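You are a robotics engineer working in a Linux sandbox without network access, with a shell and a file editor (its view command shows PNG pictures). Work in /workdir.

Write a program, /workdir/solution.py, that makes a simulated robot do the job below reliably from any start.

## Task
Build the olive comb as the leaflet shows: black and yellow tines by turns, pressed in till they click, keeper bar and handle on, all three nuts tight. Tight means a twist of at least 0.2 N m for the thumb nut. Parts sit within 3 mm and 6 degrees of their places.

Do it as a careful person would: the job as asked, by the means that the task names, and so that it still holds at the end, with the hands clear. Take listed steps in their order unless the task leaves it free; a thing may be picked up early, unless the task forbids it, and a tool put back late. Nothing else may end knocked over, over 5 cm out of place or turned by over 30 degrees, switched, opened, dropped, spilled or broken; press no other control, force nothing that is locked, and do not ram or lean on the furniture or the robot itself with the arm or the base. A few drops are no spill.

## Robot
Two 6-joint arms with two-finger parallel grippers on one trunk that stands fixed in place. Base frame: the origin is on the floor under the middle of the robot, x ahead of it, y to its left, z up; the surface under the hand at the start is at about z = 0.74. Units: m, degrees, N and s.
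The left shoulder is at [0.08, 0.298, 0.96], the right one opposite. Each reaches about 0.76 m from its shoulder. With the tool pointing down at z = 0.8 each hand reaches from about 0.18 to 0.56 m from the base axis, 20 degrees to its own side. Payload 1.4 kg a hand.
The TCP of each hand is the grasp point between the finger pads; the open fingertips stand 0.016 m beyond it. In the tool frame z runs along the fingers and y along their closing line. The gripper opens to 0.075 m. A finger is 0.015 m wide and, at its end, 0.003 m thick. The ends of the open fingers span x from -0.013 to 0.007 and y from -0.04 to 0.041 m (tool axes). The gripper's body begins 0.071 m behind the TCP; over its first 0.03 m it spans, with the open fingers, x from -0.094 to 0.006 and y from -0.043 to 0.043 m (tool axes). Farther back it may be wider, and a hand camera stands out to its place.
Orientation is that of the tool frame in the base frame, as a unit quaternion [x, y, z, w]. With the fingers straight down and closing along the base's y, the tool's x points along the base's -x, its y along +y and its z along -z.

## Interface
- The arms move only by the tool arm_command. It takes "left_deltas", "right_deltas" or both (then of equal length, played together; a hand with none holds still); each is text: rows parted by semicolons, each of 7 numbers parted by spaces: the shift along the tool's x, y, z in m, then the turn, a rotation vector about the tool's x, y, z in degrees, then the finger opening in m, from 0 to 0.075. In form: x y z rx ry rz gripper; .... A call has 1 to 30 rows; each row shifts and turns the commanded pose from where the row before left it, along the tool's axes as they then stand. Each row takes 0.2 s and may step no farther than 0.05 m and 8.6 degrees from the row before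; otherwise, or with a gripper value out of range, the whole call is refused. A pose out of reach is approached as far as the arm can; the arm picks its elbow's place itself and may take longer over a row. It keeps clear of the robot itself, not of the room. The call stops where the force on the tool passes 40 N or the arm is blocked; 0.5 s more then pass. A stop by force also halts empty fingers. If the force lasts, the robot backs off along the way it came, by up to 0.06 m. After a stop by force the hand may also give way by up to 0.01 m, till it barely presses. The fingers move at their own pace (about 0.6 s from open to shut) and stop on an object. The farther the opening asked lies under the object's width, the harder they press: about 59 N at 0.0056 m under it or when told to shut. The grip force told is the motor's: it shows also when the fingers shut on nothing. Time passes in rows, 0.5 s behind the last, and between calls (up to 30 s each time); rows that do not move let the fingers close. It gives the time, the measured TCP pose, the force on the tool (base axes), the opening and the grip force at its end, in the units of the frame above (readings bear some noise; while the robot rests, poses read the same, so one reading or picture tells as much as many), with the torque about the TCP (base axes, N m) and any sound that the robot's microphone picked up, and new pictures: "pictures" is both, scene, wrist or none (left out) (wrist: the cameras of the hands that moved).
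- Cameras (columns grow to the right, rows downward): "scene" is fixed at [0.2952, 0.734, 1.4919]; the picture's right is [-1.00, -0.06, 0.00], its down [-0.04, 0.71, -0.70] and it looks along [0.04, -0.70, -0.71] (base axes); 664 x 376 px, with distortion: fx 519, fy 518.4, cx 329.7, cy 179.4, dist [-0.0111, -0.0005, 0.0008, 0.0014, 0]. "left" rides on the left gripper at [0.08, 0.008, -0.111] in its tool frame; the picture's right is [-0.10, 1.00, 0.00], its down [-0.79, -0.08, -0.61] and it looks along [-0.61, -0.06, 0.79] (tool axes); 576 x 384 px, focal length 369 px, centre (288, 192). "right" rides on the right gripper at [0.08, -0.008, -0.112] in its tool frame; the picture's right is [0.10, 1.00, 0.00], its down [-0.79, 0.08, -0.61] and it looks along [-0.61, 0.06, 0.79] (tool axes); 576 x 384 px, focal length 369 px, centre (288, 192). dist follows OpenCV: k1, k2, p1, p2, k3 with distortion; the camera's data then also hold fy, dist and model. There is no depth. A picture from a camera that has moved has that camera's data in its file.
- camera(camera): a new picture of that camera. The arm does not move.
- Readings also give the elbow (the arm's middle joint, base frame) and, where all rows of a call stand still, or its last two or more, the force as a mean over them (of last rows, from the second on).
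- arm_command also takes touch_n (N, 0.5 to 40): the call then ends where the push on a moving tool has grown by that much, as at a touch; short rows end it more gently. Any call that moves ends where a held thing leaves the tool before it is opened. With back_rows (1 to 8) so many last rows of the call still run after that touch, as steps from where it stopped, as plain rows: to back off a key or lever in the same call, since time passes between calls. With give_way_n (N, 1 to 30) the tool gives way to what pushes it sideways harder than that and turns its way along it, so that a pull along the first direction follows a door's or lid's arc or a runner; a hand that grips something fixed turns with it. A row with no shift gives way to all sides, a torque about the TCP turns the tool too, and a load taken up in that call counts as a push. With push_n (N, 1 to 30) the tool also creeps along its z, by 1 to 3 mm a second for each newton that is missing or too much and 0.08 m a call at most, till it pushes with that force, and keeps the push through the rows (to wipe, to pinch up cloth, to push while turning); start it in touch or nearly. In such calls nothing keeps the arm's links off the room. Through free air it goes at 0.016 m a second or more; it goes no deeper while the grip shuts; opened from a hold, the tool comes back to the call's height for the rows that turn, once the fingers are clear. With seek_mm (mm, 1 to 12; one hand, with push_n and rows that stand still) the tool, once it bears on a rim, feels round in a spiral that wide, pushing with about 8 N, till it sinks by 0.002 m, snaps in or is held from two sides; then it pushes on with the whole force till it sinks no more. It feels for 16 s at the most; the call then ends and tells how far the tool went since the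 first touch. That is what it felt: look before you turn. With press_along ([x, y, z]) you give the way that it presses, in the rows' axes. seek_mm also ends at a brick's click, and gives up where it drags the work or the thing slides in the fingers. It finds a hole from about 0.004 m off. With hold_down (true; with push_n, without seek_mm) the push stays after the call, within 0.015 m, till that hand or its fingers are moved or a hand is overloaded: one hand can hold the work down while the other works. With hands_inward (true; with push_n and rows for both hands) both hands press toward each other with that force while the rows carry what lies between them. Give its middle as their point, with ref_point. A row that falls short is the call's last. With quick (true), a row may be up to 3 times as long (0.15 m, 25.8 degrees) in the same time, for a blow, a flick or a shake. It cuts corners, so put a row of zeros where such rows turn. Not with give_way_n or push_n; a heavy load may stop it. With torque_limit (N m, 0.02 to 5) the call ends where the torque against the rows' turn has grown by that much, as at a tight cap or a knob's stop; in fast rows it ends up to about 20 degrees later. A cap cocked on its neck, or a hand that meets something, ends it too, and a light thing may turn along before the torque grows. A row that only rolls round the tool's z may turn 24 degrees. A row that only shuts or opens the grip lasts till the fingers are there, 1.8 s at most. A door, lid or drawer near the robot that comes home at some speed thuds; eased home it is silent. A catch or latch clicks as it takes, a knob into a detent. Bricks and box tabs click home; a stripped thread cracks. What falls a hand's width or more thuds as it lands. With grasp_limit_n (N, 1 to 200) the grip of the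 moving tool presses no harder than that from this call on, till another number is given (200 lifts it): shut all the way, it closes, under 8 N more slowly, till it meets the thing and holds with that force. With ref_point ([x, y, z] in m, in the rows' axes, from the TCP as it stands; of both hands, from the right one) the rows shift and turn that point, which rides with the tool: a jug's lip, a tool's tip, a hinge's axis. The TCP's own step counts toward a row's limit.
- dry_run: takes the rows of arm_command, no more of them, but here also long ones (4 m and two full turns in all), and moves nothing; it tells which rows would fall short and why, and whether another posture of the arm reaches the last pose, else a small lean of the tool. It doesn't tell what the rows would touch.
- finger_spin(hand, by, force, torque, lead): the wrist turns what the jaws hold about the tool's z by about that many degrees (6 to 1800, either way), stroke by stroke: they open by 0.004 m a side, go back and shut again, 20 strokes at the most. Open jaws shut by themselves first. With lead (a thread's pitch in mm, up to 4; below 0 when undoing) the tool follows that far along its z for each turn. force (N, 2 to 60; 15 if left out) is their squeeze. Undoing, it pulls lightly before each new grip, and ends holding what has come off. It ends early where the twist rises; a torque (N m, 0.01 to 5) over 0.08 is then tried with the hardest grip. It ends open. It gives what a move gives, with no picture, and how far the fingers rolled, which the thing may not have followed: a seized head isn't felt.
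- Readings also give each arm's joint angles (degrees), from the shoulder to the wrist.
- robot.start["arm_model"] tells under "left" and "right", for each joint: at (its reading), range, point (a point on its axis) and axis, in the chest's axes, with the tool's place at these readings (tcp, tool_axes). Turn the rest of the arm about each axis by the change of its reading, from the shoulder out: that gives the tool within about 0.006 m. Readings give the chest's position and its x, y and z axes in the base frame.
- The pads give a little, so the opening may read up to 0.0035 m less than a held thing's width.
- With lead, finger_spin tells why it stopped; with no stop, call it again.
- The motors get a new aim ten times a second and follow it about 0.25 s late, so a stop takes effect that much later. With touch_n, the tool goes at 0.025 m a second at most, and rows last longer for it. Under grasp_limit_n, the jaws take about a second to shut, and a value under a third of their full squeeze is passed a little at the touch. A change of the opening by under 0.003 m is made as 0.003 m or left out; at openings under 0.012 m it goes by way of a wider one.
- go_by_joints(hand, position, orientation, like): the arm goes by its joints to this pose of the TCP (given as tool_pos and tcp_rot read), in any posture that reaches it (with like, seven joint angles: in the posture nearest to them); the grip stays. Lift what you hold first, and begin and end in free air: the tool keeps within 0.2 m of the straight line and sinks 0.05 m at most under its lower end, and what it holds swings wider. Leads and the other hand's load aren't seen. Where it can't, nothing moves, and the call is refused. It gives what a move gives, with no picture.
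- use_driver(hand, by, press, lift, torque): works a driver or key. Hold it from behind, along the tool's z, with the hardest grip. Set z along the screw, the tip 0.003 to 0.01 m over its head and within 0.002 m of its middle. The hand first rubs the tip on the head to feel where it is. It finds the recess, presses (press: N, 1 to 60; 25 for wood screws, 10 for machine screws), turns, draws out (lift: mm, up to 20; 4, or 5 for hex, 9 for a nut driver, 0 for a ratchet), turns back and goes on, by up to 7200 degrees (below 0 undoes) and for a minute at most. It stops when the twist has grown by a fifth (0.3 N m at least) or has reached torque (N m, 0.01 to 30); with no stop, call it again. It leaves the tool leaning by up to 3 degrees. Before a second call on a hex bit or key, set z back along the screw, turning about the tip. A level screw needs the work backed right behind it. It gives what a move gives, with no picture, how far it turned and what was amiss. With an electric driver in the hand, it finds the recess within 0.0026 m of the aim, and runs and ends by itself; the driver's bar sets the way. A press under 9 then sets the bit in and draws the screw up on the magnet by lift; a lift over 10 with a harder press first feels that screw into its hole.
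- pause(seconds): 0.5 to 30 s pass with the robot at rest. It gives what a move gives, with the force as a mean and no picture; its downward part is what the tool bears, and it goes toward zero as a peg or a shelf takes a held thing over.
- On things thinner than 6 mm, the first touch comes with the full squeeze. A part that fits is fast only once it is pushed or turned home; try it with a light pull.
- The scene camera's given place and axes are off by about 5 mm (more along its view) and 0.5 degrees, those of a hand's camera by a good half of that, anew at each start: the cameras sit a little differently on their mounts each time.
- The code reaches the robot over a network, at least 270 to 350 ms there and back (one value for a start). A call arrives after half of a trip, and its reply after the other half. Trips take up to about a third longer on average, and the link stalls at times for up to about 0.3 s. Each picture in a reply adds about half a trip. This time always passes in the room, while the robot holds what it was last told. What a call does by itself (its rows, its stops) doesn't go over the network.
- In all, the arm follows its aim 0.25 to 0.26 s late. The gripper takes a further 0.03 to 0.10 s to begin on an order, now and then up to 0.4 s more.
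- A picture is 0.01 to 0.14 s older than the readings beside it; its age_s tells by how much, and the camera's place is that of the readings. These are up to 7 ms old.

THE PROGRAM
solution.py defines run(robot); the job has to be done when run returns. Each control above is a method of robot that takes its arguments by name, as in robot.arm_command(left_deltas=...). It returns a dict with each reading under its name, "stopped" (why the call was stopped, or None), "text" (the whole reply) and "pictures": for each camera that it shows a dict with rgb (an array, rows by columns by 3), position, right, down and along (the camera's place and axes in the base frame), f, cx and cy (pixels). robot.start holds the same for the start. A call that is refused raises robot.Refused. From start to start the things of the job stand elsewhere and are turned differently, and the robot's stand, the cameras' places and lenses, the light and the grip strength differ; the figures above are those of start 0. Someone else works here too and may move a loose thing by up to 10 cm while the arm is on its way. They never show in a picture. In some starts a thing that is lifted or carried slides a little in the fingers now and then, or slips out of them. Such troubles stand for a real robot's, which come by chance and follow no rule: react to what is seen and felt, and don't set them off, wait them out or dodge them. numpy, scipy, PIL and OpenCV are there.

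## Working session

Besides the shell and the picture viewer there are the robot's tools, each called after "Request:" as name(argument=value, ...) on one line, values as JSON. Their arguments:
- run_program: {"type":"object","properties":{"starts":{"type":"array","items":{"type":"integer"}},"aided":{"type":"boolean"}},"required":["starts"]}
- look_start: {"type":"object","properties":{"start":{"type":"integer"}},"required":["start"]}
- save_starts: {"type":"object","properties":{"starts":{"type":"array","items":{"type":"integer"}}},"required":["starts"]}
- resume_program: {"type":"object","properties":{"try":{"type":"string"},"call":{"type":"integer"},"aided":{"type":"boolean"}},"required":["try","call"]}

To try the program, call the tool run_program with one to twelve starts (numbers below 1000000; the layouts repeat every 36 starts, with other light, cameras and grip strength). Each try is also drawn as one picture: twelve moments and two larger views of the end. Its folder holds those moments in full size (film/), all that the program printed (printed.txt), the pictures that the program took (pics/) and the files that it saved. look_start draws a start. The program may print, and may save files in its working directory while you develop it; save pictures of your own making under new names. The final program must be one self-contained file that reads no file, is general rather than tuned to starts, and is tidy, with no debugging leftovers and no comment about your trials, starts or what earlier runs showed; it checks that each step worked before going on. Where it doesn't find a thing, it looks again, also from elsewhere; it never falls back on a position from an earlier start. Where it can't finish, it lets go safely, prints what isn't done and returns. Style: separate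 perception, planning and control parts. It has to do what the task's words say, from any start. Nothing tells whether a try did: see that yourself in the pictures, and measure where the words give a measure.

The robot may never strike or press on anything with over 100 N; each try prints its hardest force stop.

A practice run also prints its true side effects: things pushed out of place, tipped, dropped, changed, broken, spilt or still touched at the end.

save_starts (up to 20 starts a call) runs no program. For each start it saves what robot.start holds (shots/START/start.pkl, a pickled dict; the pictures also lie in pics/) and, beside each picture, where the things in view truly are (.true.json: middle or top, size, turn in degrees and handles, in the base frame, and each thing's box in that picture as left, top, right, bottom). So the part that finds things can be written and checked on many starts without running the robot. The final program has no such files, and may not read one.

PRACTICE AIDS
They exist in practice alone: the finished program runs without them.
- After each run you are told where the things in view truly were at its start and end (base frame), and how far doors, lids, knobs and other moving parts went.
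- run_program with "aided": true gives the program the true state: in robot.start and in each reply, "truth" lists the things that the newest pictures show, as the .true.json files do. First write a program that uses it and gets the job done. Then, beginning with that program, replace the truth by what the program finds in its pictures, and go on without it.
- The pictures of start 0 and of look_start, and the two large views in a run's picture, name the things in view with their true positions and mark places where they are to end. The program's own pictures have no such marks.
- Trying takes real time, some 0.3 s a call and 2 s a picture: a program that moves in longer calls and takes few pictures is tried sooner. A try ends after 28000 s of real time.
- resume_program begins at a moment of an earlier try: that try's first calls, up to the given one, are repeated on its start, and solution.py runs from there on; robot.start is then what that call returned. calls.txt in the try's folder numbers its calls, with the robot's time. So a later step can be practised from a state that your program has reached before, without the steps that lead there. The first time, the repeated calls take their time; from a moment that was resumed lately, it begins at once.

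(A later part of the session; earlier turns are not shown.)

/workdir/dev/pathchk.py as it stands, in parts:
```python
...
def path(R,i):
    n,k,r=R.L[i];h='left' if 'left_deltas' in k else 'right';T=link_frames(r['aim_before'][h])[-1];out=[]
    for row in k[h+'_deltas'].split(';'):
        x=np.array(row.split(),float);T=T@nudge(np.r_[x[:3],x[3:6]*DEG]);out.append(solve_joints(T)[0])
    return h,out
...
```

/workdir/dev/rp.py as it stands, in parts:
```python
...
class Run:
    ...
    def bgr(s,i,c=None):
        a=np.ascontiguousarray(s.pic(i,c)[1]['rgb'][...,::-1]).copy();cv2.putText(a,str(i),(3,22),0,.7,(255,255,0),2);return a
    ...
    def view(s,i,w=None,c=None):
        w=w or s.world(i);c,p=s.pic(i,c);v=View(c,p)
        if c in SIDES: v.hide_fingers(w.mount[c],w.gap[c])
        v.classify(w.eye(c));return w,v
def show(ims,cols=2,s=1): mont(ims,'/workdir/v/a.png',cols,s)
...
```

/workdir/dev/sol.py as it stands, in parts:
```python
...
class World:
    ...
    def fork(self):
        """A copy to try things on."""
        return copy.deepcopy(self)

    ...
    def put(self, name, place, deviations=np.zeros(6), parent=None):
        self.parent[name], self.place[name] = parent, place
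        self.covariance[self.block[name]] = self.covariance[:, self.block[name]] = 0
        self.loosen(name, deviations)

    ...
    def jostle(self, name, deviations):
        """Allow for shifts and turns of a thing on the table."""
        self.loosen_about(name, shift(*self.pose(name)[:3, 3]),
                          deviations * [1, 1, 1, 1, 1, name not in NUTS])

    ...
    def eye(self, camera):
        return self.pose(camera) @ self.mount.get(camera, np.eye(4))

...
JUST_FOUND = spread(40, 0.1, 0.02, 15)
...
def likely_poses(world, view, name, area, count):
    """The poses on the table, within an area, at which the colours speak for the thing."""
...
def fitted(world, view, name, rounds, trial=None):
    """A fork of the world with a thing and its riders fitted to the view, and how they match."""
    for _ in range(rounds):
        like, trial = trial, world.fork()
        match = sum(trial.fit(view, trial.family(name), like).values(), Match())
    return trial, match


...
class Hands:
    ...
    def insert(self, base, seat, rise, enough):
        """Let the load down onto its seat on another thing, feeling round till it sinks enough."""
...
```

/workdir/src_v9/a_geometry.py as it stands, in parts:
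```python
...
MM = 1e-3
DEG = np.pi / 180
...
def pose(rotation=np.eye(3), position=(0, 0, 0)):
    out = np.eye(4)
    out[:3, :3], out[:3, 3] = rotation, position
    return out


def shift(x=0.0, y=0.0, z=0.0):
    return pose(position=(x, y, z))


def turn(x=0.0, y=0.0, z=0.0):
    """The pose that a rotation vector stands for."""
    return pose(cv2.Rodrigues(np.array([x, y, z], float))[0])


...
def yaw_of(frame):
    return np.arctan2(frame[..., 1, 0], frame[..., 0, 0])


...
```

```bash
cd /workdir && cat src/e_grips.py | tail -c +22001; cat src/d_planning.py src/f_control.py
```

```text
[:3, 3]))

    def onto(name, stud):
        seat = shift(stud.x, stud.y, stud.seat) @ turn(z=stud.heading)
        return Step(name, seat, stud.top - stud.seat, 10 * MM)

    tines = [Step(name, shift(x, 0, SOCKET_TOP), TINE_PEG, 6.5 * MM)
             for colour, sockets in ((YELLOW, SOCKET_X[1::2]), (BLACK, SOCKET_X[::2]))
             for name, x in zip(nearest_first(t for t in TINES if TINES[t] == colour), sockets)]
    first, second, last = nearest_first(NUTS)
    return [*tines,
            Step("bar", BAR_SEAT, SOCKET_TOP + TINE_HEIGHT[BLACK] - BAR_SEAT[2, 3], 9 * MM),
            onto(first, BAR_STUDS[0]), onto(second, BAR_STUDS[1]),
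            Step("handle", HANDLE_SEAT, HANDLE_STUD.top - 7 * MM, 5.5 * MM),
            onto(last, HANDLE_STUD)]


# =============================================================================================
# Planning: reach, room and paths
# =============================================================================================

OPEN = 75 * MM
TRAVEL_Z = TABLE_Z + 130 * MM   # only the leaflet stands higher
LIFT = 20 * MM                  # a way between things begins and ends straight up by this much
PLINTH = np.array([0.182, 0.43, 0.867])     # the upper front corners of what the arms stand on
BULK = np.array([[-17, 0, -9], [-38, 0, -73], [80, 0, -115]]) * MM      # fingers, body, camera
OFF_PLINTH = np.array([44, 73, 23]) * MM
OFF_SHOULDER = np.array([150, 150, 110]) * MM
WRIST = [(3, -2, -8, 52), (3, 73, -75, 38),                 # balls: link, x, z and radius (mm)
         (6, -46, -160, 37), (6, -70, -75, 55), (6, 80, -125, 24)]
SCANT, AMPLE = 4 * MM, 26 * MM  # reserves of reach; a stretched arm strays from its readings
DETOURS = np.array(sorted(grid(range(-120, 121, 3), range(-30, 31, 2)),
                          key=lambda detour: np.hypot(detour[0], 8 * detour[1]))) * [MM, DEG]


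def bearing(side, point):
    """The heading from an arm's base to a point."""
    return np.arctan2(point[1] - ARM_BASE[side][1, 3], point[0] - ARM_BASE[side][0, 3])


def nearer_side(point):
    return min(SIDES, key=lambda side: length(point[:2] - ARM_BASE[side][:2, 3]))


def body_room(side, joints):
    """How much nearer to the robot's own body the hand may come in these postures."""
    spots = apply(ARM_BASE[side] @ link_frames(joints)[-1], BULK)
    return np.minimum(length((abs(spots) - PLINTH).clip(0)) - OFF_PLINTH,
                      length(spots[..., :2] - ARM_BASE[side][:2, 3]) - OFF_SHOULDER).min(-1)


def wrist_room(world, tools):
    """How far apart, seen from above, the robot takes its wrists to be at each side's tool poses."""
    def balls(side):
        frames = ARM_BASE[side] @ link_frames(world.joints_for(side, tools[side])[0])
        return [(frames[link][..., :2, :] @ [x * MM, 0, z * MM, 1], radius * MM)
                for link, x, z, radius in WRIST]

    return np.min([length(middle - other) - radius - other_radius
                   for (middle, radius), (other, other_radius) in grid(*map(balls, SIDES))], 0)


def effort(world, side, tools, reserve):
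    """How awkward tool poses are for an arm; infinite within a reserve of its limits."""
    joints, spare = map(np.array, world.joints_for(side, tools))
    near = (spare > 0) & (tools[..., 0, 3] < 0.42)
    spare[near] = np.minimum(spare[near], 2 * body_room(side, joints[near]))
    to_stops = np.minimum(joints - JOINT_LOW, JOINT_HIGH - joints).min(-1)
    possible = (spare > reserve) & (to_stops / DEG > np.minimum(reserve / MM, 6))
    cost = (5 * ramp(spare, 45 * MM, 0)**2 + 0.3 * (joints[..., 4] / (30 * DEG))**2
            + 0.2 * (joints[..., 5] / (60 * DEG))**2)
    for mishap in world.mishaps:
        cost = cost + 3 * np.exp(-(((tools - mishap) * [1.5, 1.5, 1.5, 25])**2).sum((-1, -2)))
    return np.where(possible, cost, np.inf)


def in_reach(world, side, tools, reserve):
    return np.isfinite(effort(world, side, tools, reserve))


def obstacles(world, without=()):
    """Points on all the things but these."""
    return np.vstack([apply(world.pose(name), SHAPES[name].cloud) for name in world.things()
                      if name not in without] + [np.zeros((1, 3))])


def room(shape, frame, points, enough=15 * MM):
    """How far a shape at this pose keeps from these points, up to what is enough."""
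    local = apply(inverse(frame), points)
    near = (local > shape.corners.min(0) - enough) & (local < shape.corners.max(0) + enough)
    return shape.distance(local[near.all(1)]).min(initial=enough)


def is_clear(world, side, tools, margin=12 * MM):
    """Whether a hand and its load keep away from all other things at all these tool poses."""
    bodies = [(world.shape(name), world.relative(name, side)) for name in world.family(side)]
    points = obstacles(world, world.family(side))
    return all(room(shape, tool @ place, points, margin) >= margin
               for tool in tools for shape, place in bodies)


def raised(world, side, tool, height):
    """The tool pose lifted till hand and load are above a height, and drawn in or tilted by as
    little as brings it within reach."""
    bulk = np.vstack([apply(world.relative(name, side), world.shape(name).corners)
                      for name in world.family(side)])
    height = max(height, apply(tool, bulk)[:, 2].min())
    inward = unit((ARM_BASE[side] - tool)[:3, 3] * [1, 1, 0])
    for drawn, tilt in (DETOURS[:1].T, DETOURS.T):
        tools = np.tile(tool, (len(drawn), 1, 1))
        tilts = Rotation.from_rotvec(np.outer(tilt, np.cross(inward, [0, 0, 1])))
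        tools[:, :3, :3] = tilts.as_matrix() @ tool[:3, :3]
        tools[:, :3, 3] += np.outer(drawn, inward)
        tools[:, 2, 3] = height - (tools[:, 2, :3] @ bulk.T).min(1)
        possible = in_reach(world, side, tools, 0.8 * SCANT)
        if possible.any():
            break
    return tools[possible.argmax()]


def straight_path(world, side, start, goal):
    """The joint readings along a straight way, without those at its start."""
    way = max(length(goal[:3, 3] - start[:3, 3]),
              0.15 * length(rotation_vector(inverse(start) @ goal)))
    shares = np.linspace(0, 1, int(way / (4 * MM)) + 2)[1:]
    return world.joints_for(side, between(start, goal, shares))[0]


def travel_path(world, side, goal, least):
    """The joint readings along three legs: up, across at the lowest clear height, and down."""
    def climb(tool, height):
        top = raised(world, side, tool, height)[2, 3] - tool[2, 3]
        top = max(top, 0 if is_clear(world, side, [tool]) else LIFT)
        return [raised(world, side, shift(z=z) @ tool, 0) for z in np.linspace(0, top, 8)]

    for height in np.arange(least, TRAVEL_Z + 70 * MM, 20 * MM):
        up, down = climb(world.pose(side), height), climb(goal, height)[::-1]
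        ends = world.joints_for(side, np.array([up[-1], down[0]]))[0]
        count = int(abs(ends[1] - ends[0]).max() / (3 * DEG)) + 3
        across = [raised(world, side, world.arm_frames(side, joints)[-1], height)
                  for joints in np.linspace(*ends, count)]
        if is_clear(world, side, across, np.interp(count, [5, 12], [12 * MM, 24 * MM])):
            break
    return [world.joints_for(side, np.array(leg))[0].clip(JOINT_LOW, JOINT_HIGH)
            for leg in (up[1:], across, [*down[:-1], goal])]


def paced(path, stride):
    """Postures along a path, at most a stride of the tool apart, easing in and out."""
    tools = np.array([link_frames(joints)[-1] for joints in path])
    steps = inverse(tools[:-1]) @ tools[1:]
    passed = np.r_[0, np.cumsum(np.maximum(length(steps[:, :3, 3]),
                                           0.3 * length(rotation_vector(steps))) + 1e-9)]
    for count in itertools.count(1):
        rank = np.arange(count)
        strides = stride * np.minimum(1, np.minimum(0.3 * (rank + 1), 0.1 * (count - rank)**1.5))
        if strides.sum() >= passed[-1]:
            marks = np.cumsum(strides) * passed[-1] / strides.sum()
            return np.transpose([np.interp(marks, passed, column) for column in path.T])


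def viewpoint(world, side, point, distance, roll=0.0):
    """A tool pose from which the hand's camera sees a point past the fingers, or None."""
    for farther, lean in itertools.product((0, 0.05, 0.1, 0.16, 0.24), (0, 12, -12, 24, 36, -24)):
        sight = CAMERA_MOUNT[side] @ shift(*(unit(np.array([0, -0.3, 1])) * (distance + farther)))
        tool = (shift(*point) @ leaning(bearing(side, point) + roll, lean * DEG)
                @ shift(*-sight[:3, 3]))
        if (tool[2, 3] > TRAVEL_Z + 20 * MM and in_reach(world, side, tool, 36 * MM)
                and is_clear(world, side, [tool], 30 * MM)):
            return raised(world, side, tool, TRAVEL_Z)
    return None


def stand_off(world, side, tool, back, aside=0.0):
    """A clear tool pose short of this one, from which the camera sees where the tool will go."""
    towards_base = np.sign((ARM_BASE[side][:3, 3] - tool[:3, 3]) @ tool[:3, 1])
    for distance in np.arange(back, 0.2, 15 * MM):
        off = raised(world, side, tool @ shift(y=aside * towards_base, z=-distance), 0)
        if is_clear(world, side, [off]):
            break
    return off


def parking(side):
    outward = np.sign(ARM_BASE[side][1, 3])
    return shift(0.2, outward * 0.5, 1.0) @ leaning(outward * 55 * DEG, 0)


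# =============================================================================================
# Control
# =============================================================================================

STIFFNESS = np.array([80, 80, 80, 40, 10, 10.0])    # N m per radian that a joint is off its aim
FULL_GRIP = 200


class Lead:
    """Learns how far each joint's aim has to be ahead of the posture that is wanted: by a bias that
    wanders, and by the joint's friction, the way that it last moved."""

    def __init__(self):
        self.way = np.zeros(6)
        self.terms = np.tile([0.0, 1.0], (6, 1))
        self.covariance = np.tile(np.diag([0.5 * DEG, 0.5])**2, (6, 1, 1))

    def factors(self, joints):
        friction = np.array([0.12, 0.05 + 0.035 * abs(sag_loads(joints)[0]), 0.15, 0.1, 0.15, 0.2])
        return np.c_[np.ones(6), self.way * friction * DEG]

    def aims(self, now, path):
        out = []
        for joints in path:
            moving = abs(joints - now) > 0.04 * DEG
            self.way = np.where(moving, np.sign(joints - now), self.way)
            now = np.where(moving, joints, now)
            out.append(joints + (self.terms * self.factors(joints)).sum(1))
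        return out

    def doubt(self, angle):
        self.covariance[:, 0, 0] += angle**2

    def start_over(self):
        self.terms[:, 0] = 0
        self.doubt(0.5 * DEG)

    def learn(self, wanted, reached):
        factors = self.factors(wanted)
        shared = np.einsum("nij,nj->ni", self.covariance, factors)
        gain = shared / ((shared * factors).sum(1, keepdims=True) + (0.08 * DEG)**2)
        self.covariance -= gain[:, :, None] * shared[:, None]
        self.terms = np.clip(self.terms + gain * np.clip(wanted - reached, -DEG, DEG)[:, None],
                             [-3 * DEG, 0], [3 * DEG, 3])


def rows_through(aims, quick):
    """The shifts and turns that lead from aim to aim, none of them longer than a row may be."""
    rows = []
    for start, end in itertools.pairwise(link_frames(joints)[-1] for joints in aims):
        step = inverse(start) @ end
        size = max(length(step[:3, 3]) / 0.049, length(rotation_vector(step)) / (8.55 * DEG))
        tools = between(start, end, np.linspace(0, 1, int(size / (3 if quick else 1)) + 2))
        steps = inverse(tools[:-1]) @ tools[1:]
        rows += list(np.c_[steps[:, :3, 3], rotation_vector(steps) / DEG])
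    return rows


class Arms:
    """Turns joint paths into rows, and hands the readings on to the world."""

    def __init__(self, robot, world):
        self.robot, self.world = robot, world
        self.reply = None
        self.take_readings(robot.start)
        self.aim = dict(world.joints)
        self.lead = {side: Lead() for side in SIDES}
        self.adrift = set()     # arms whose aim is known only roughly since they were stopped
        self.opening = dict.fromkeys(SIDES, OPEN)
        self.clicks = 0

    def take_readings(self, reply):
        self.reply = reply
        for side in SIDES:
            angles = np.delete(reply[f"{side}_joint angles"], 2)
            coarse = link_frames((angles - READING_ZEROS) * READING_SIGNS[side] * DEG)[-1]
            rotation = Rotation.from_quat(reply[f"{side}_tcp_rot"]).as_matrix() + coarse[:3, :3]
            tool = from_axes(rotation.T, reply[f"{side}_tool_pos"])
            self.world.read_arm(side, solve_joints(inverse(ARM_BASE[side]) @ tool)[0],
                                reply[f"{side}_finger_gap"])

    def view(self, camera, reply=None):
        view = View(camera, (reply or self.robot.camera(camera=camera))["pictures"][camera])
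        if camera in SIDES:
            mount, load = self.world.mount[camera], self.world.held(camera)
            view.hide_fingers(mount, self.world.gap[camera])
            if load:
                view.cover(SHAPES[load], inverse(mount) @ self.world.place[load])
        view.classify(self.world.eye(camera))
        return view

    def send(self, side, control, **arguments):
        """Make one call that moves an arm. Tells whether the arm went all the way."""
        try:
            reply = control(**arguments)
        except self.robot.Refused:
            halted = [side]
        else:
            self.take_readings(reply)
            self.clicks += any(sound in reply["text"] for sound in ("snap", "click"))
            halted = SIDES if reply["stopped"] else [side] * ("out of reach" in reply["text"])
        for each in halted:
            self.aim[each] = self.world.joints[each]
            self.lead[each].start_over()
        self.adrift.update(halted)
        return not halted

    def play(self, side, aims, **options):
        """Send an arm through these aims. Tells whether nothing stopped it."""
        rows = [" ".join(f"{value:.6f}" for value in (*row, self.opening[side]))
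                for row in rows_through([self.aim[side], *aims], options.get("quick"))]
        calls = [{f"{side}_deltas": "; ".join(rows[i:i + 30])} for i in range(0, len(rows), 30)]
        arrived = all(self.send(side, self.robot.arm_command, **call, **options) for call in calls)
        if arrived:
            self.aim[side] = aims[-1]
        self.mind_load(side)
        return arrived

    def anchor(self, side, joints):
        """Give an arm its aim outright, and not as a step from the one before."""
        tool = ARM_BASE[side] @ link_frames(joints)[-1]
        if self.send(side, self.robot.go_by_joints, hand=side, position=tool[:3, 3].tolist(),
                     orientation=Rotation.from_matrix(tool[:3, :3]).as_quat().tolist(),
                     like=list(self.reply[f"{side}_joint angles"])):
            self.aim[side] = joints
            self.lead[side].start_over()
            self.adrift.remove(side)

    def mind_load(self, side):
        name = self.world.held(side)
        if name and self.world.gap[side] < 0.5 * GRIPS[name].widths.min():
            last = self.world.pose(name)
            self.world.put(name, on_table(*last[:2, 3], yaw_of(last)) @ LYING[name])
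            raise Lost(name)

    def follow(self, side, path, free=True, **options):
        """Play a path. If it ends in free air, learn from the miss."""
        start, lead = self.world.joints[side], self.lead[side]
        lead.doubt((0.06 + 0.4 * length(path[-1] - start)) * DEG)
        arrived = self.play(side, lead.aims(start, path), **options)
        if arrived and free:
            lead.learn(path[-1], self.world.joints[side])
        return arrived

    def check(self, side, goal):
        lowest = apply(goal, self.world.shape(side).corners)[:, 2].min()
        if lowest < TABLE_Z - 6 * MM or not in_reach(self.world, side, goal, 0):
            raise Trouble(f"the {side} arm cannot go where it should")

    def park(self, side):
        if length(self.world.pose(side)[:3, 3] - parking(side)[:3, 3]) > 60 * MM:
            self.travel(side, parking(side), alone=False)

    def park_idle(self):
        """Park the arms that hold nothing; one of them may have to make room for the other."""
        for side in itertools.filterfalse(self.world.held, 2 * SIDES):
            with contextlib.suppress(Trouble):
                self.park(side)

    def cover(self, side, legs):
        """Go along the legs of a way, each with its stride."""
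        path = [self.world.joints[side]]
        for leg, stride in legs:
            if abs(leg[-1] - path[-1]).max() > 0.02 * DEG:
                path += list(paced(np.vstack([path[-1], leg]), stride))
        if not self.follow(side, path[1:] or path):
            raise Trouble(f"the {side} arm was stopped on its way")

    def travel(self, side, goal, least=TRAVEL_Z, alone=True):
        """Go over the things to a pose, no lower than a height, with the other arm out of the way."""
        self.check(side, goal)
        if alone:
            self.park(OTHER[side])
        up, across, down = travel_path(self.world, side, goal, least)
        legs = [(up, 24 * MM), (across, 38 * MM), (down, 16 * MM)]
        top = self.world.arm_frames(side, up[-1])[-1]
        if side in self.adrift and in_reach(self.world, side, top, AMPLE):
            self.cover(side, [legs.pop(0)])
            self.anchor(side, up[-1])
        self.cover(side, legs)

    def glide(self, side, goal, stride=8 * MM, **options):
        """Move the tool in a straight line."""
        self.check(side, goal)
        path = straight_path(self.world, side, self.world.pose(side), goal)
        return self.follow(side, paced(np.vstack([self.world.joints[side], path]), stride), **options)

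    def miss(self, side, goal, point=np.zeros(3)):
        """How far a point that rides with the tool is from where it would be at a goal."""
        return (apply(self.world.pose(side), point[None]) - apply(goal, point[None]))[0]

    def settle(self, side, goal, within, point=np.zeros(3)):
        """Bring the tool to a pose, till a point that rides with it is where it should be."""
        for _ in range(5):
            if length(self.miss(side, goal, point) * [1, 1, 0.4]) < within:
                break
            self.glide(side, goal)

    def touch_down(self, side):
        """Let the tool sink till it, or what it holds, meets something."""
        tool = self.world.pose(side)
        self.glide(side, shift(z=TABLE_Z + 22 * MM - tool[2, 3]) @ tool, free=False, touch_n=6)

    def set_fingers(self, side, opening, squeeze=FULL_GRIP):
        self.opening[side] = opening
        self.lead[side].doubt(0.2 * DEG)        # the load may change
        self.play(side, [self.aim[side]] * 2, grasp_limit_n=squeeze)

    def leverage(self, side, joints, point):
        """How far the aim has to be ahead for each newton of a push down at a point."""
        twists, down = joint_twists(self.world.arm_frames(side, joints)), np.array([0, 0, -1.0])
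        return twists.T @ np.r_[down, np.cross(point, down)] / STIFFNESS

    def press(self, side, point, force):
        """Push straight down at a point and ease off again."""
        ahead = force * self.leverage(side, self.world.joints[side], point)
        shares = (0.15, 0.3, 0.45, 0.6, 0.75, 0.9, 1, 1, 1, 0.75, 0.5, 0.25, 0.1, 0)
        self.play(side, [self.aim[side] + share * ahead for share in shares])

    def bear_down(self, side, tools, point, forces, **options):
        """Go through tool poses, and push down at a point with one force, or one for each."""
        path = self.world.joints_for(side, np.array(tools))[0]
        forces = np.broadcast_to(forces, len(path))
        aims = self.lead[side].aims(self.world.joints[side], path)
        return self.play(side, [aim + force * self.leverage(side, joints, point)
                                for aim, joints, force in zip(aims, path, forces)], **options)

    def twist(self, side, point):
        """The torque (N m) that the hand puts on what it holds, clockwise round a point."""
        lever = self.world.pose(side)[:3, 3] - point
        return (self.reply[f"{side}_ft_torque"]
                + np.cross(lever, self.reply[f"{side}_contact_force"]))[2]
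```

```bash
cd /workdir && export OMP_NUM_THREADS=1 && cat dev/rp.py && cat dev/x11.py && cat dev/t_prop.py && cat dev/rec.py && sed -n '/handle/p' src/b_shapes.py
```

```text
import pickle,glob,zlib,sys,os,numpy as np,cv2,json
sys.path.insert(0,'/workdir');sys.path.insert(0,'/workdir/dev')
from mont import mont
from sol import *
import sol as S
from viz import overlay
np.set_printoptions(precision=2,suppress=True,linewidth=200)
class U(pickle.Unpickler):
    def find_class(s,m,n): return getattr(S,n) if m in('solution','__main__','solx') else super().find_class(m,n)
def loads(b):
    import io;return U(io.BytesIO(b)).load()
def upgraded(d):
    w=World.__new__(World);w.__dict__.update(d)
    w.__dict__.setdefault('calibrated',w.table is not None)
    if len(w.errors['left'])==27:
        n=World(dict(right=[1,0,0],down=[0,1,0],along=[0,0,1],position=[0,0,0]))
        idx=np.concatenate([np.delete(b,np.arange(12,18)) if k in SIDES else b for k,b in n.block.items()])
        n.covariance[np.ix_(idx,idx)]=w.covariance;w.covariance=n.covariance;w.block=n.block
        w.errors={s:np.insert(e,12,np.zeros(6)) for s,e in w.errors.items()}
    return w
class Run:
    def __init__(s,run):
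        s.d=sorted(glob.glob(f'/workdir/runs/{run}*'))[0] if not os.path.isdir(f'/workdir/runs/{run}') else f'/workdir/runs/{run}';s.L=pickle.load(open(s.d+'/log.pkl','rb'))
        s.P=[i for i,(n,k,r) in enumerate(s.L) if r.get('pictures')]
    def pic(s,i,c=None):
        r=s.L[i][2];c=c or list(r['pictures'])[0];p=dict(r['pictures'][c])
        if p['rgb'] is None: p['rgb']=cv2.imread(sorted(glob.glob(f'{s.d}/pics/*_{c}.png'),key=lambda f:int(os.path.basename(f).split('_')[0]))[-sum(1 for k in s.P if k>=i and c in s.L[k][2]['pictures'])])[...,::-1]
        return c,p
    def bgr(s,i,c=None):
        a=np.ascontiguousarray(s.pic(i,c)[1]['rgb'][...,::-1]).copy();cv2.putText(a,str(i),(3,22),0,.7,(255,255,0),2);return a
    def world(s,i):
        w=upgraded(loads(zlib.decompress(s.L[i][2]['world'])));s.read(w,i);return w
    def read(s,w,i):
        a=Arms.__new__(Arms);a.world=w
        while 'left_tool_pos' not in s.L[i][2]: i-=1
        a.take_readings(s.L[i][2])
    def view(s,i,w=None,c=None):
        w=w or s.world(i);c,p=s.pic(i,c);v=View(c,p)
        if c in SIDES: v.hide_fingers(w.mount[c],w.gap[c])
        v.classify(w.eye(c));return w,v
def show(ims,cols=2,s=1): mont(ims,'/workdir/v/a.png',cols,s)
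if __name__=='__main__':
    R=Run(sys.argv[1]);print(R.P);show([R.bgr(int(i)) for i in sys.argv[4:]],int(sys.argv[2]),float(sys.argv[3]))
def snap(run,label):
    n,b=pickle.load(open(f'/workdir/runs/{run}/snaps.pkl','rb'))[label];w,a,j=loads(zlib.decompress(b))[:3];return upgraded(w),a,j
DROP = [False]; RNG = np.random.default_rng(1)
_play = Arms.play
def _play2(self, side, aims, **o):
    w = self.world; name = w.held(side)
    if DROP[0] and name and len(aims) > 8:
        DROP[0] = False
        P = np.array([w.arm_frames(side, j)[-1] @ w.place[name] for j in aims])
        g = gaps(w, set(SHAPES) - set(w.family(name)) - set(TINES), P, footprint(name)); gt = gaps(w, ['rack'], P, footprint(name))
        far = length(P[:, :3, 3] - P[0, :3, 3])
        ks = np.flatnonzero((g < 6 * MM) & (gt > 10 * MM) & (far > 0.04))[:3]
        k = int(RNG.choice(ks)) if len(ks) else int(np.argmax(far > min(RNG.uniform(0.05, 0.09), far.max() * 0.7)))
        _play(self, side, aims[:k + 1], **o); say('DROPPING', name, len(ks), (P[k, :3, 3] / MM).round())
        self.opening[side] = w.gap[side] + 5 * MM; _play(self, side, aims[k:k + 2] + [aims[min(k + 1, len(aims) - 1)]], **o)
        up = w.joints_for(side, raised(w, side, shift(z=0.03) @ w.pose(side), 0))[0]; _play(self, side, [up], **o)
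        self.opening[side] = 0
        return _play(self, side, [up] * 3, **o)
    return _play(self, side, aims, **o)
Arms.play = _play2
def settle_all(job):
    do = job.do
    def only(step):
        try:
            for name in ('head', *job.world.loose_parts()): job.hands.lay_flat(name)
        except Trouble as t:
            say('TROUBLE', t, [f.name for f in traceback.extract_tb(t.__traceback__) if f.name != 'g'][1:]); raise
    job.do = only
    try: job.persist(None)
    finally: del job.do
def main(job, rec, label):
    w, a, h = job.world, job.arms, job.hands
    job.look_round(); rec.snap('surveyed'); job.steps = job.steps[11:]
    try:
        for name in w.loose_parts(): h.bring_within_reach(name)
    except Trouble as t: say('TROUBLE', t)
    for name in ('nut', 'head', 'bar', 'handle', 'head', 'bar', 'handle'):
        try:
            if name == 'nut':
                name = min(NUTS, key=lambda n: taking_costs(w, n).min()); place = w.pose(name)
                h.take(name, plan_grip(w, name, place)); T = w.pose(h.side); c = w.pose(name)[:3, 3]
                lean = np.arccos(-T[2, 2]); R = shift(*c) @ nudge(np.r_[0, 0, 0, T[:3, 1] * 33 * DEG]) @ shift(*-c)
                R = max((R, inverse(R)), key=lambda R: w.joints_for(h.side, R @ T)[1])
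                a.travel(h.side, shift(z=6 * MM) @ R @ T, CARRY_Z); h.let_go(None, place); say('TIPPED')
                a.park(h.side)
                h.move(name, next(halts(w, w, name, 0.0)))
            else:
                places = table_places(w, name, 25 * MM, np.arange(0, 360, 20) * DEG)
                places = places[(gaps(w, set(SHAPES) - {name}, places, footprint(name)) > FINGER_ROOM) & (length(places[:, :3, 3] - w.pose(name)[:3, 3]) > 0.08) & (places[:, 0, 3] < 0.6)]
                place = next((p for p in RNG.permutation(places)[:40] if plan_grip(w, name, p)), None)
                if place is None: say('no place', name); continue
                DROP[0] = True; h.move(name, place)
        except Trouble as t:
            say('TROUBLE', t); DROP[0] = False
            try:
                job.lookout.find_again(getattr(t, 'name', name))
                P = w.pose(name); r = (name, 'est tilt %.0f' % (np.arccos(min(1, P[2, 2])) / DEG), 'true', [x[2] for x in truth(name[:3], P[:3, 3])], is_awry(w, name))
                settle_all(job); r += ('then', [x[2] for x in truth(name[:3], w.pose(name)[:3, 3])])
            except Trouble as t: r = (name, 'FAILED', str(t), truth(name[:3], w.pose(name)[:3, 3]))
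            say('RESULT', *r); print(len(rec.log), *r)
            if 'FAILED' in r: break
    job.withdraw()
import sys; sys.path.insert(0,'/workdir/dev')
from rp import *
ims=[]
for run,name,n in [('051_start1085','bar',5),('051_start1080','bar',1)]:
    R=Run(run);at=[int(l.split()[0][1:]) for l in open(R.d+'/out.txt') if 'DROPPING '+name in l][-1]
    for i in [i for i in R.P if i>at][:n]:
        w,v=R.view(i);near=w.pose(name);area=near[:2,3:]+np.array([-1,1])*.14
        print(run,i,v.camera,[(t['centre'],t['yaw'],t['tilt']) for t in R.L[i][2]['truth'] if name in t['name']]);best=None
        L=likely_poses(w,v,name,area,3)
        for sc,place in [(0,near),*L]:
            out=[]
            for z,p in ((0,0),(.015,0),(.02,7),(.02,-7)):
                t=w.fork();t.put(name,shift(z=z)@place@turn(y=p*DEG));t.jostle(name,AWRY[name]);t,m=fitted(t,v,name,5);P=t.pose(name)
                out.append('%d/%d z%.0f t%.1f'%(m.shown,m.expected,(P[2,3]-TABLE_Z)/MM,np.arccos(min(1,P[2,2]))/DEG))
            print('   %.2f'%sc,place[:2,3].round(3),round(yaw_of(place)/DEG),' | '.join(out))

# ---------------- dev only
import pickle, time as _time, traceback, base64, zlib
np.set_printoptions(precision=2, suppress=True, linewidth=200)
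_OUT = []
import sys as _sys, types as _types
_m = _sys.modules['solx'] = _types.ModuleType('solx')
for _c in (Lead, Step): _c.__module__ = 'solx'; setattr(_m, _c.__name__, _c)
_REC = None
def say(*a):
    _OUT.append('[%d %.0f] ' % (len(_REC.log) - 1, _REC.t) + ' '.join(('%.2f' % x) if isinstance(x, float) else str(x) for x in a))
class Rec:
    def __init__(s, robot):
        global _REC
        _REC = s
        s.robot = robot; s.start = robot.start; s.Refused = robot.Refused; s.log = [('start', {}, robot.start)]; s.t = robot.start.get('time', 0); s.snaps = {}; s.job = None; s.t0 = _time.time()
    def __getattr__(s, name):
        def f(**kw):
            r = getattr(s.robot, name)(**kw)
            k = dict(r); s.t = r.get('time', s.t)
            if r.get('pictures'):
                k['pictures'] = {c: {**p, 'rgb': None} for c, p in r['pictures'].items()}
                if s.job: k['world'] = zlib.compress(pickle.dumps(s.job.world.__dict__), 1)
            if s.job: k['aim_before'] = dict(s.job.arms.aim)
            k['real'] = _time.time() - s.t0
            s.log.append((name, kw, k))
            extra = [l for l in r['text'].split('\n') if 'out of reach' in l or not l.startswith(('time', 'left', 'right', 'chest', 'stops so', 'stopped'))]
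            if name != 'camera' and (extra or r.get('stopped')): say('  TEXT', r.get('stopped') or '', '|'.join(extra)[:300])
            return r
        return f
    def snap(s, label):
        j = s.job
        s.snaps[label] = (len(s.log) - 1 + SNAP_BASE * (s.start['time'] > 0), zlib.compress(pickle.dumps((j.world.__dict__, {k: v for k, v in j.arms.__dict__.items() if k not in ('robot', 'world', 'reply')}, {k: v for k, v in j.__dict__.items() if k not in ('arms', 'world', 'lookout', 'hands', 'start', 'runners')}, {k: v for k, v in j.hands.__dict__.items() if k not in ('arms', 'world', 'lookout')})), 1))
        say('SNAP', label); say('  stretch', *[j.world.errors[h][STRETCH] / DEG for h in SIDES])
    def save(s):
        say('real time', _time.time() - s.t0, 'cpu', _time.process_time(), 'pictures', sum(len(r.get('pictures') or ()) for _, _, r in s.log))
        pickle.dump(s.log, open('log.pkl', 'wb')); pickle.dump(s.snaps, open('snaps.pkl', 'wb')); open('out.txt', 'w').write('\n'.join(_OUT) + '\n')
_fitted = fitted
_M = []
def fitted(*a, **k):
    t, m = _fitted(*a, **k); _M.append('%d/%d' % (m.shown, m.expected)); return t, m
def _seeing(f):
    def g(world, view, name, *a, **k):
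        before = world.place[name]; _M.clear()
        tool = world.pose(view.camera)
        ok = f(world, view, name, *a, **k); d = inverse(before) @ world.place[name]
        say('  ' + f.__name__, view.camera, name, ok, *_M, (d[:3, 3] / MM).round(1), (rotation_vector(d) / DEG).round(1), 'arm', ((world.pose(view.camera) - tool)[:3, 3] / MM).round(1))
        return ok
    return g
track, recognise = _seeing(track), _seeing(recognise)
def _moving(f):
    def g(self, side, goal, *a, **k):
        r = f(self, side, goal, *a, **k)
        say('   ', f.__name__, side[0], (goal[:3, 3] / MM).round(), 'lean %d' % round(np.arccos(min(1, -goal[2, 2])) / DEG), 'miss', (self.miss(side, goal) / MM).round(1), 'bias', (self.lead[side].terms[:, 0] / DEG).round(1), self.lead[side].terms[:, 1].round(1), 'F', self.reply[side + '_contact_force'], 'gap %.1f' % (self.world.gap[side] / MM))
        return r
    return g
Arms.travel, Arms.glide = _moving(Arms.travel), _moving(Arms.glide)
def _short(x):
    if isinstance(x, np.ndarray): return '(%.3f %.3f %d)' % (x[0, 3], x[1, 3], yaw_of(x) / DEG) if x.shape == (4, 4) else str(x.round(3)) if x.size < 7 else 'arr%d' % len(x)
    if isinstance(x, Step): return x.name
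    if isinstance(x, View): return 'v'
    if isinstance(x, (tuple, list)): return '(' + ' '.join(map(_short, x)) + ')'
    return '%.4f' % x if isinstance(x, float) else str(x)[:30]
def _traced(f):
    def g(self, *a, **k):
        say('>', f.__name__, *map(_short, a))
        r = f(self, *a, **k)
        if r is not None: say('<', f.__name__, _short(r))
        return r
    return g
for _c, _names in ((Hands, 'take insert set_down let_go move put_back slide'), (NutRunner, 'wring run_down'), (Lookout, 'survey find_again find sits review'), (Arms, 'press twist')):
    for _n in _names.split():
        if hasattr(_c, _n): setattr(_c, _n, _traced(getattr(_c, _n)))
_aim = NutRunner.aim
def _aim2(self):
    try: _aim(self)
    finally:
        o = OTHER[self.side]; say('  POST', o, (self.arms.miss(o, self.post) / MM).round(1), self.arms.reply[o + '_contact_force'], 'room %d' % (wrist_room(self.world, {h: self.world.pose(h) for h in SIDES}) / MM))
NutRunner.aim = _aim2
def true_angle(self):
    T = self.arms.reply.get('truth') or []
    H = [t for t in T if t['name'] == 'comb head']; N = [t for t in T if 'nut' in t['name'] and length(np.array(t['centre']) - self.nut[:3, 3]) < .045 and t['centre'][2] > .76]
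    return ((H[0]['yaw'] - N[0]['yaw']) % 360 if H and N else np.nan), (H[0]['yaw'] if H else np.nan)
_wring = NutRunner.wring
def _wring2(self, *a):
    n, h = true_angle(self); r = _wring(self, *a); n2, h2 = true_angle(self)
    say('WRUNG', self.step.name, 'lean %d' % round(np.arccos(min(1, -self.hold[2, 2])) / DEG), 'nut %.0f head %.0f' % ((n2 - n + 180) % 360 - 180, h2 - h), 'W', r, 'at %.0f' % n2); return r
NutRunner.wring = _wring2
def listed_last(job, rec):
    cs = [t['centre'] for t in rec.start.get('truth') or [] if 'nut' in t['name']]
    if cs:
        ks = [i for i, s in enumerate(job.steps) if s.name in NUTS]; names = [job.steps[i].name for i in ks]
        far = [min(length(job.world.pose(n)[:3, 3] - c) for c in cs) for n in names]
        if np.argmax(far) == 2: names[1:] = names[:0:-1]
        for i, n in zip(ks, names): s = job.steps[i]; job.steps[i] = Step(n, s.seat, s.rise, s.enough)
_hos = height_over_seat
def height_over_seat(world, view, name, seat):
    _M.clear(); h = _hos(world, view, name, seat); say('  HEIGHT', name, h and float(h / MM), *_M, truth(name[:3], world.pose(name)[:3, 3])); return h
_pa = plan_arrangement
def plan_arrangement(world, steps):
    t = _time.process_time(); m = _pa(world, steps); say('  PLAN', _short(m[::-1]), 'cpu', _time.process_time() - t); return m
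_do = Job.do
def _do2(self, step):
    try: return _do(self, step)
    except Trouble as t:
        say('TROUBLE', t, [f.name for f in traceback.extract_tb(t.__traceback__) if f.name != 'g'][2:]); _REC.snap('trouble%d' % (len(_REC.log) - 1)); raise
Job.do = _do2
def truth(name, near=None):
    for _, _, r in _REC.log[::-1]:
        if r.get('pictures'):
            ts = [t for t in r.get('truth') or [] if name in t['name']]
            if near is not None: ts = sorted(ts, key=lambda t: length(np.array(t['centre']) - near))[:1]
            return [(t['centre'], t['yaw'], t['tilt']) for t in ts]
def run(robot):
    rec = Rec(robot)
    try:
        resumed = robot.start.get('time', 1) > 0
        if resumed:
            first = robot.start if 'left_tool_pos' in robot.start else robot.pause(seconds=0.5)
            rec.start = {**first, 'pictures': {'scene': dict(right=[1, 0, 0], down=[0, 1, 0], along=[0, 0, 1], position=[0, 0, 0])}}
        job = rec.job = Job(rec)
        if SNAP and resumed:
            w, a, j, h = pickle.loads(zlib.decompress(base64.b64decode(SNAP)))
            job.world.__dict__.update(w); job.arms.__dict__.update(a); job.__dict__.update(j); job.hands.__dict__.update(h); job.world.calibrated = True
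        main(job, rec, SNAP_LABEL if resumed else None)
    except Exception:
        say(traceback.format_exc()); print(_OUT[-1][-200:])
    finally:
        rec.save()
HANDLE_HOLE = 68 * MM           # from the handle's middle, along its y
def handle_shape():
SHAPES = {"head": head_shape(), "rack": rack_shape(), "bar": bar_shape(), "handle": handle_shape(),
```

```bash
cd /workdir && cat src/b_shapes.py | sed -n 95,302p; sed -n '/^def leaning/,/^$/p;/^def on_table/,/^$/p;/^def yaw_of/,/^$/p;/^def turn/,/^$/p;/^def between/,/^$/p' src/a_geometry.py
```

```text
        self.centre = (self.corners.min(0) + self.corners.max(0)) / 2
        self.radius = length(self.corners - self.centre).max()

    def cloud(self):
        """Points along all edges and just under all faces, a few millimetres apart."""
        edges = [np.linspace(a, b, int(length(b - a) / (5 * MM)) + 2)
                 for a, b in zip(self.starts, self.ends)]
        lattice = np.array(grid(*(np.arange(high - 0.1 * MM, low, -10 * MM) for low, high
                                  in zip(self.corners.min(0), self.corners.max(0)))))
        skin = lattice[abs(self.distance(lattice) + 4 * MM) < 4 * MM]
        return thinned(np.vstack([self.corners, *edges, skin]), 4 * MM)

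    def distance(self, points):
        """How far points lie outside the shape, at least; below zero inside it."""
        beyond = points @ self.normals.T - self.offsets
        return np.maximum.reduceat(beyond, self.first_faces, -1).min(-1)

    def cast(self, eye, points):
        """The share of the way from the eye to each point at which it meets the shape, and the
        look of what it meets."""
        shares, looks = np.full(len(points), np.inf), np.full(len(points), PLAIN)
        near = length(np.cross(unit(points - eye), self.centre - eye)) < self.radius
        if near.any():
            slope = (points[near] - eye) @ self.normals.T + 1e-15
            crossing = (self.offsets - self.normals @ eye) / slope
            enter = np.maximum.reduceat(np.where(slope < 0, crossing, 0), self.first_faces, 1)
            leave = np.minimum.reduceat(np.where(slope > 0, crossing, 9), self.first_faces, 1)
            enter[enter >= leave] = np.inf
            shares[near], looks[near] = enter.min(1), self.solid_looks[enter.argmin(1)]
        return shares, looks

    def outline(self, eye, spacing):
        """Points on silhouettes and facing loops, an angle apart: places, outward ways, edges."""
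        sight = eye - self.starts
        front_a, front_b = (sight * self.face_a).sum(1) > 0, (sight * self.face_b).sum(1) > 0
        edges = np.flatnonzero((front_a != front_b) & (self.looks != PLAIN)
                               & (front_a | ~self.is_loop))
        angles = length(unit(sight[edges]) - unit(eye - self.ends[edges]))
        passed = np.r_[0, np.cumsum(angles)]
        marks = np.arange(spacing / 2, passed[-1], spacing)
        index = np.searchsorted(passed, marks) - 1
        edges, share = edges[index], (marks - passed[index]) / angles[index]
        along = self.ends[edges] - self.starts[edges]
        points = self.starts[edges] + share[:, None] * along
        outward = unit(np.cross(along, points - eye))
        outward *= np.sign(((points - self.middles[edges]) * outward).sum(1))[:, None]
        return points, outward, edges


def thinned(points, spacing):
    return points[np.unique(np.floor(points / spacing), axis=0, return_index=True)[1]]


def level(corners, z):
    return [(x, y, z) for x, y in corners]


def rectangle(x0, x1, y0, y1, z):
    return level([(x0, y0), (x1, y0), (x1, y1), (x0, y1)], z)


def circle(x, y, z, radius):
    angles = np.arange(12) * 30 * DEG
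    radius = radius * 1.015         # as wide, on average, as the true circle
    return level(zip(x + radius * np.cos(angles), y + radius * np.sin(angles)), z)


def rounded(half_width, half_height, radius):
    """The corners of a rounded rectangle about the origin, as complex numbers."""
    arc = (half_width - radius + 1j * (half_height - radius)
           + radius * np.array([1 + 0.15j, 0.71 + 0.71j, 0.15 + 1j]))
    half = np.r_[arc, -arc[::-1].conj()]
    return np.r_[half, -half]


def box(x0, x1, y0, y1, z0, z1, look=PLAIN):
    return Solid(rectangle(x0, x1, y0, y1, z0), rectangle(x0, x1, y0, y1, z1), look)


def cone(x, y, z0, z1, r0, r1, look=PLAIN):
    return Solid(circle(x, y, z0, r0), circle(x, y, z1, r1), look)


def grid(*axes):
    return list(itertools.product(*axes))


def head_shape():
    """The origin is on the table under the middle socket; the neck points along -y."""
    web = [(-50.6, -17), (50.6, -17), (16, -60), (-16, -60)]
    ends = [[(x, c.real, 6 + c.imag) for c in rounded(18, 6, 3)] for x in (-159.3, 159.3)]
    solids = [Solid(*ends, ORANGE), box(-16, 16, -85.8, -17, 0.8, 7, ORANGE),
              Solid(level(web, 0.8), level(web, 5.7), ORANGE)]
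    loops = []
    for s in (1, -1):
        solids += [box(s * 127.4, s * 158.5, -12.4, 12.4, 11, 27.7, ORANGE),
                   box(s * 11, s * 16, -85.8, -17, 7, 16, ORANGE)]
        loops += [Loop(rectangle(s * 127.4, s * 158.5, -12.4, 12.4, 27.7), CREASE),
                  Loop(rectangle(s * 11, s * 16, -85.8, -19, 16), CREASE)]
    for stud in (*BAR_STUDS, HANDLE_STUD):
        solids.append(cone(stud.x / MM, stud.y / MM, 7, stud.top / MM, 3, 3))
    for x in SOCKET_X / MM:
        solids.append(cone(x, 0, 11, 24, 9.1, 9.1, ORANGE))
        loops += [Loop(circle(x, 0, 24, 9.1), CREASE), Loop(circle(x, 0, 22.4, 4.1), DARK)]
    along = np.linspace(-150, 150, 11)
    inside = grid(along, (-9, 9), [8]) + grid((-11, 11), (-30, -45, -60, -76), [7])
    around = (grid(along, [36], [8]) + grid((-150, -110, -70, 70, 110, 150), [-36], [8])
              + grid((-178, 178), (-9, 9), [8]) + grid((-34, 34), [-76], [7]))
    return Shape(solids, loops, [(inside, ORANGE, 1), (around, ORANGE, -1)])


def rack_shape():
    inside = grid(np.linspace(-100, 100, 6), (-38, 0, 38), [16])
    around = grid((-90, -30, 30, 90), (-68, 68), [8]) + grid((-130, 130), (-30, 0, 30), [8])
    return Shape([box(-112, 112, -48, 48, 0, 16)],
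                 [Loop(rectangle(-112.1, 112.1, -48.1, 48.1, 16), CREASE)],
                 [(inside, WOOD, 1), (around, WOOD, -1)])


def tine_shape(colour):
    top = TINE_HEIGHT[colour] / MM
    profile = [(-TINE_PEG / MM, -9, 2.45, 3.68), (-9, 0, 3.68, 3.68), (0, 4.45, 7.5, 7.5),
               (4.45, top - 22, 4.8, 4.8), (top - 22, top, 4.8, 2.3)]
    solids = [cone(0, 0, *piece, colour) for piece in profile]
    return Shape(solids, [], [(grid([0], [0], np.linspace(3, top - 10, 6)), colour, 0.25)])


def bar_shape():
    holes = [(x, 6) for x in SOCKET_X / MM] + [(stud.x / MM, 3.7) for stud in BAR_STUDS]
    loops = [Loop(rectangle(-160, 160, -12, 12, 12), BRIGHT)]
    loops += [Loop(circle(x, 0, 12, radius), DARK) for x, radius in holes]
    inside = (grid((-154, -132, -116, 116, 132, 154), (-5, 5), [12])
              + grid(range(-90, 91, 20), (-7, 7), [12]))
    around = grid(np.linspace(-150, 150, 9), (-28, 28), [8]) + grid((-172, 172), (-6, 0, 6), [10])
    return Shape([box(-160, 160, -12, 12, 0, 12)], loops,
                 [(inside, METAL, 1), (around, METAL, -1)])


def handle_shape():
    """A rounded wooden grip, and a flat tang along +y."""
    sizes = {-92.7: 0.62, -91: 0.86, -86.3: 1, 32.4: 1, 37.1: 0.86, 38.8: 0.62}
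    rings = [[(c.real, y, 13 + c.imag) for c in size * rounded(13, 13, 6.2)]
             for y, size in sizes.items()]
    grip = [Solid(a, b, WOOD) for a, b in itertools.pairwise(rings)]
    loops = [Loop(rectangle(-10, 10, 38, 91.8, 19.1), CREASE),
             Loop(circle(0, HANDLE_HOLE / MM, 19.1, 3.75), DARK)]
    along = np.linspace(-82, 28, 6)
    around = grid((-29, 29), along, [13]) + grid((-5, 5), (-110, 56), [13])
    return Shape([*grip, box(-10, 10, 36, 92, 7, 19.1)], loops,
                 [(grid((-5, 5), along, [13]), WOOD, 0.7), (around, WOOD, -0.9),
                  (grid((-4, 4), (48, 58, 82), [19]), METAL, 0.3),
                  (grid((-24, 24), (58, 82), [13]), METAL, -0.3)], shaded=8)


def nut_shape():
    return Shape([cone(0, 0, 0, 4.7, 6, 6), cone(0, 0, 4.7, 17, 13.1, 13.1, GREEN)],
                 [Loop(circle(0, 0, 17, 3.1), DARK)],
                 [(circle(0, 0, 12, 8), GREEN, 1), (circle(0, 0, 11, 25), GREEN, -2)])


def leaflet_shape():
    """A sheet that leans on its stand, known by the three rows of combs that are drawn on it."""
    def strokes(middles):
        return [(x + along, -96.5 + 0.451 * (up - 0.2 * along), 0.892 * (up - 0.2 * along))
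                for x, up in middles for along in (-36, -12, 12, 36)]

    drawn = [(0, 216), (133, 216), (-133, 120), (0, 120), (133, 120), (-133, 46), (0, 46)]
    blank = [(x, up + 24) for x, up in drawn] + [(x, up - 28) for x, up in drawn]
    return Shape([Solid(rectangle(-210, 210, -96.5, 96.5, 0), rectangle(-210, 210, 35, 40, 265),
                        PLAIN)], [],
                 [(strokes([(-133, 216)]), ORANGE, 0.4), (strokes(drawn), REDDISH, 0.6),
                  (strokes(blank), REDDISH, -0.6)])


@functools.lru_cache(maxsize=None)
def hand_shape(gap_mm, stroke_mm=0):
    """Fingers, gripper body, wrist motor and camera, in the tool's frame.

    With a stroke, the fingers fill all the room that they pass through as they open by that much.
    """
    camera = [[(x, y, z) for x, z in ((89, -105), (102, -122), (85, -136), (71, -118))]
              for y in (-20, 20)]
    solids = [box(-94, 6, -43, 43, -101, -70), cone(-44, 0, -240, -101, 36, 36),
              Solid(*camera, PLAIN), box(-10, 80, -12, 12, -130, -114)]
    sections = [(16, -6.5, 3), (-12, -28, 7.5), (-40, -54, 19), (-56, -88, 25), (-70, -88, 28)]
    for s in (1, -1):
        rings = [rectangle(back, 6.3, s * gap_mm / 2, s * ((gap_mm + stroke_mm) / 2 + thick), z)
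                 for z, back, thick in sections]
        solids += [Solid(a, b, PLAIN) for a, b in itertools.pairwise(rings)]
    return Shape(solids)


# A finger's outline as its own camera sees it, from the outer flank over the tip to the back edge;
# y counts from the pad.
FINGER_OUTLINE = np.array([[6.47, 24.6, -54], [6.08, 7.47, -11.91], [6.2, 2.55, 15.32],
                           [4.77, 0.26, 15.9], [-7.64, -0.37, 12.4], [-47.34, 1.99, -32.43]]) * MM

TINES = {f"{word} tine {i + 1}": colour for word, colour in (("yellow", YELLOW), ("black", BLACK))
         for i in range(len(RACK_SLOTS[colour]))}
NUTS = ("nut 1", "nut 2", "nut 3")
SHAPES = {"head": head_shape(), "rack": rack_shape(), "bar": bar_shape(), "handle": handle_shape(),
          "leaflet": leaflet_shape(), **{name: nut_shape() for name in NUTS},
          **{name: tine_shape(colour) for name, colour in TINES.items()}}
LYING = {name: shift(z=7.5 * MM) @ turn(y=np.pi / 2 + 4.5 * MM / TINE_HEIGHT[TINES[name]])
         if name in TINES else np.eye(4) for name in SHAPES}     # how each thing rests on the table


def turn(x=0.0, y=0.0, z=0.0):
    """The pose that a rotation vector stands for."""
    return pose(cv2.Rodrigues(np.array([x, y, z], float))[0])

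def on_table(x, y, yaw):
    """One pose, or a stack of poses, flat on the table."""
    x, y, yaw = np.broadcast_arrays(x, y, yaw)
    out = np.zeros(x.shape + (4, 4)) + shift(z=TABLE_Z)
    out[..., 0, 0] = out[..., 1, 1] = np.cos(yaw)
    out[..., 1, 0], out[..., 0, 1] = np.sin(yaw), -np.sin(yaw)
    out[..., 0, 3], out[..., 1, 3] = x, y
    return out

def yaw_of(frame):
    return np.arctan2(frame[..., 1, 0], frame[..., 0, 0])

def between(start, end, shares):
    """Poses along the straight way from one pose to another."""
    spin = rotation_vector(inverse(start) @ end)
    way = end[:3, 3] - start[:3, 3]
    return np.array([shift(*(way * s)) @ start @ turn(*(spin * s)) for s in shares])

def leaning(heading, lean, cant=0.0):
    """The tool's orientation when it points down, and ahead by `lean` towards `heading`.
```

```bash
cd /workdir && export OMP_NUM_THREADS=1 && sed -n '/^def leaning/,+12p' src/a_geometry.py && cat > dev/t_side.py <<'EOF'
import sys; sys.path.insert(0,'/workdir/dev')
from rp import *
ims=[]
ROLL=shift(z=13*MM)@turn(y=np.pi/2)@shift(z=-13*MM)
for run,idx in [('052_start743',(283,298,303)),('051_start1103',(113,))]:
    R=Run(run)
    for i in idx:
        w,v=R.view(i);name='handle';near=w.pose(name);area=near[:2,3:]+np.array([-1,1])*.14
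        print(run,i,v.camera,[(t['centre'],t['yaw'],t['tilt']) for t in R.L[i][2]['truth'] if name in t['name']])
        ims.append(R.bgr(i))
        for sc,place in [(0,near),*likely_poses(w,v,name,area,3)]:
            out=[]
            for r in (np.eye(4),ROLL):
                t=w.fork();t.put(name,place@r);t.jostle(name,JUST_FOUND);t,m=fitted(t,v,name,3);P=t.pose(name)
                out.append('%d/%d'%(m.shown,m.expected))
            print('   %.2f'%sc,place[:2,3].round(3),round(yaw_of(place)/DEG),' | '.join(out))
show(ims,2,1.3)
EOF
python dev/t_side.py
```

```text
def leaning(heading, lean, cant=0.0):
    """The tool's orientation when it points down, and ahead by `lean` towards `heading`.

    The closing line stays level, unless `cant` turns the tool about its own x axis.
    """
    return turn(z=heading) @ turn(y=-lean) @ FINGERS_DOWN @ turn(x=cant)


052_start743 283 right [([0.424, -0.429, 0.753], 72.0, 90)]
   0.00 [ 0.46 -0.45] -25 21/90 | 0/40
   0.94 [ 0.42 -0.42] -25 68/97 | 43/43
   0.64 [ 0.43 -0.4 ] -27 68/97 | 43/43
   0.63 [ 0.4  -0.46] 153 57/97 | 39/82
052_start743 298 right [([0.492, -0.162, 0.753], -10.0, 90)]
   0.00 [ 0.49 -0.15] -100 58/80 | 47/72
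   0.94 [ 0.5  -0.15] -99 57/80 | 46/72
   0.74 [ 0.44 -0.14] 79 55/60 | 47/47
   0.57 [ 0.47 -0.15] -100 58/80 | 47/72
052_start743 303 right [([0.492, -0.162, 0.753], -10.0, 90)]
   0.00 [ 0.44 -0.14] 80 48/86 | 34/35
   0.86 [ 0.49 -0.15] -101 47/63 | 59/75
   0.71 [ 0.47 -0.15] -99 47/62 | 60/75
   0.69 [ 0.43 -0.15] 80 48/86 | 33/34
051_start1103 113 right [([0.525, -0.346, 0.753], -124.0, 90)]
   0.00 [ 0.5  -0.34] -48 61/81 | 11/47
   0.82 [ 0.52 -0.35] -35 61/81 | 46/46
   0.57 [ 0.49 -0.39] 9 16/91 | 2/38
   0.57 [ 0.49 -0.4 ] 146 45/89 | 31/82
```

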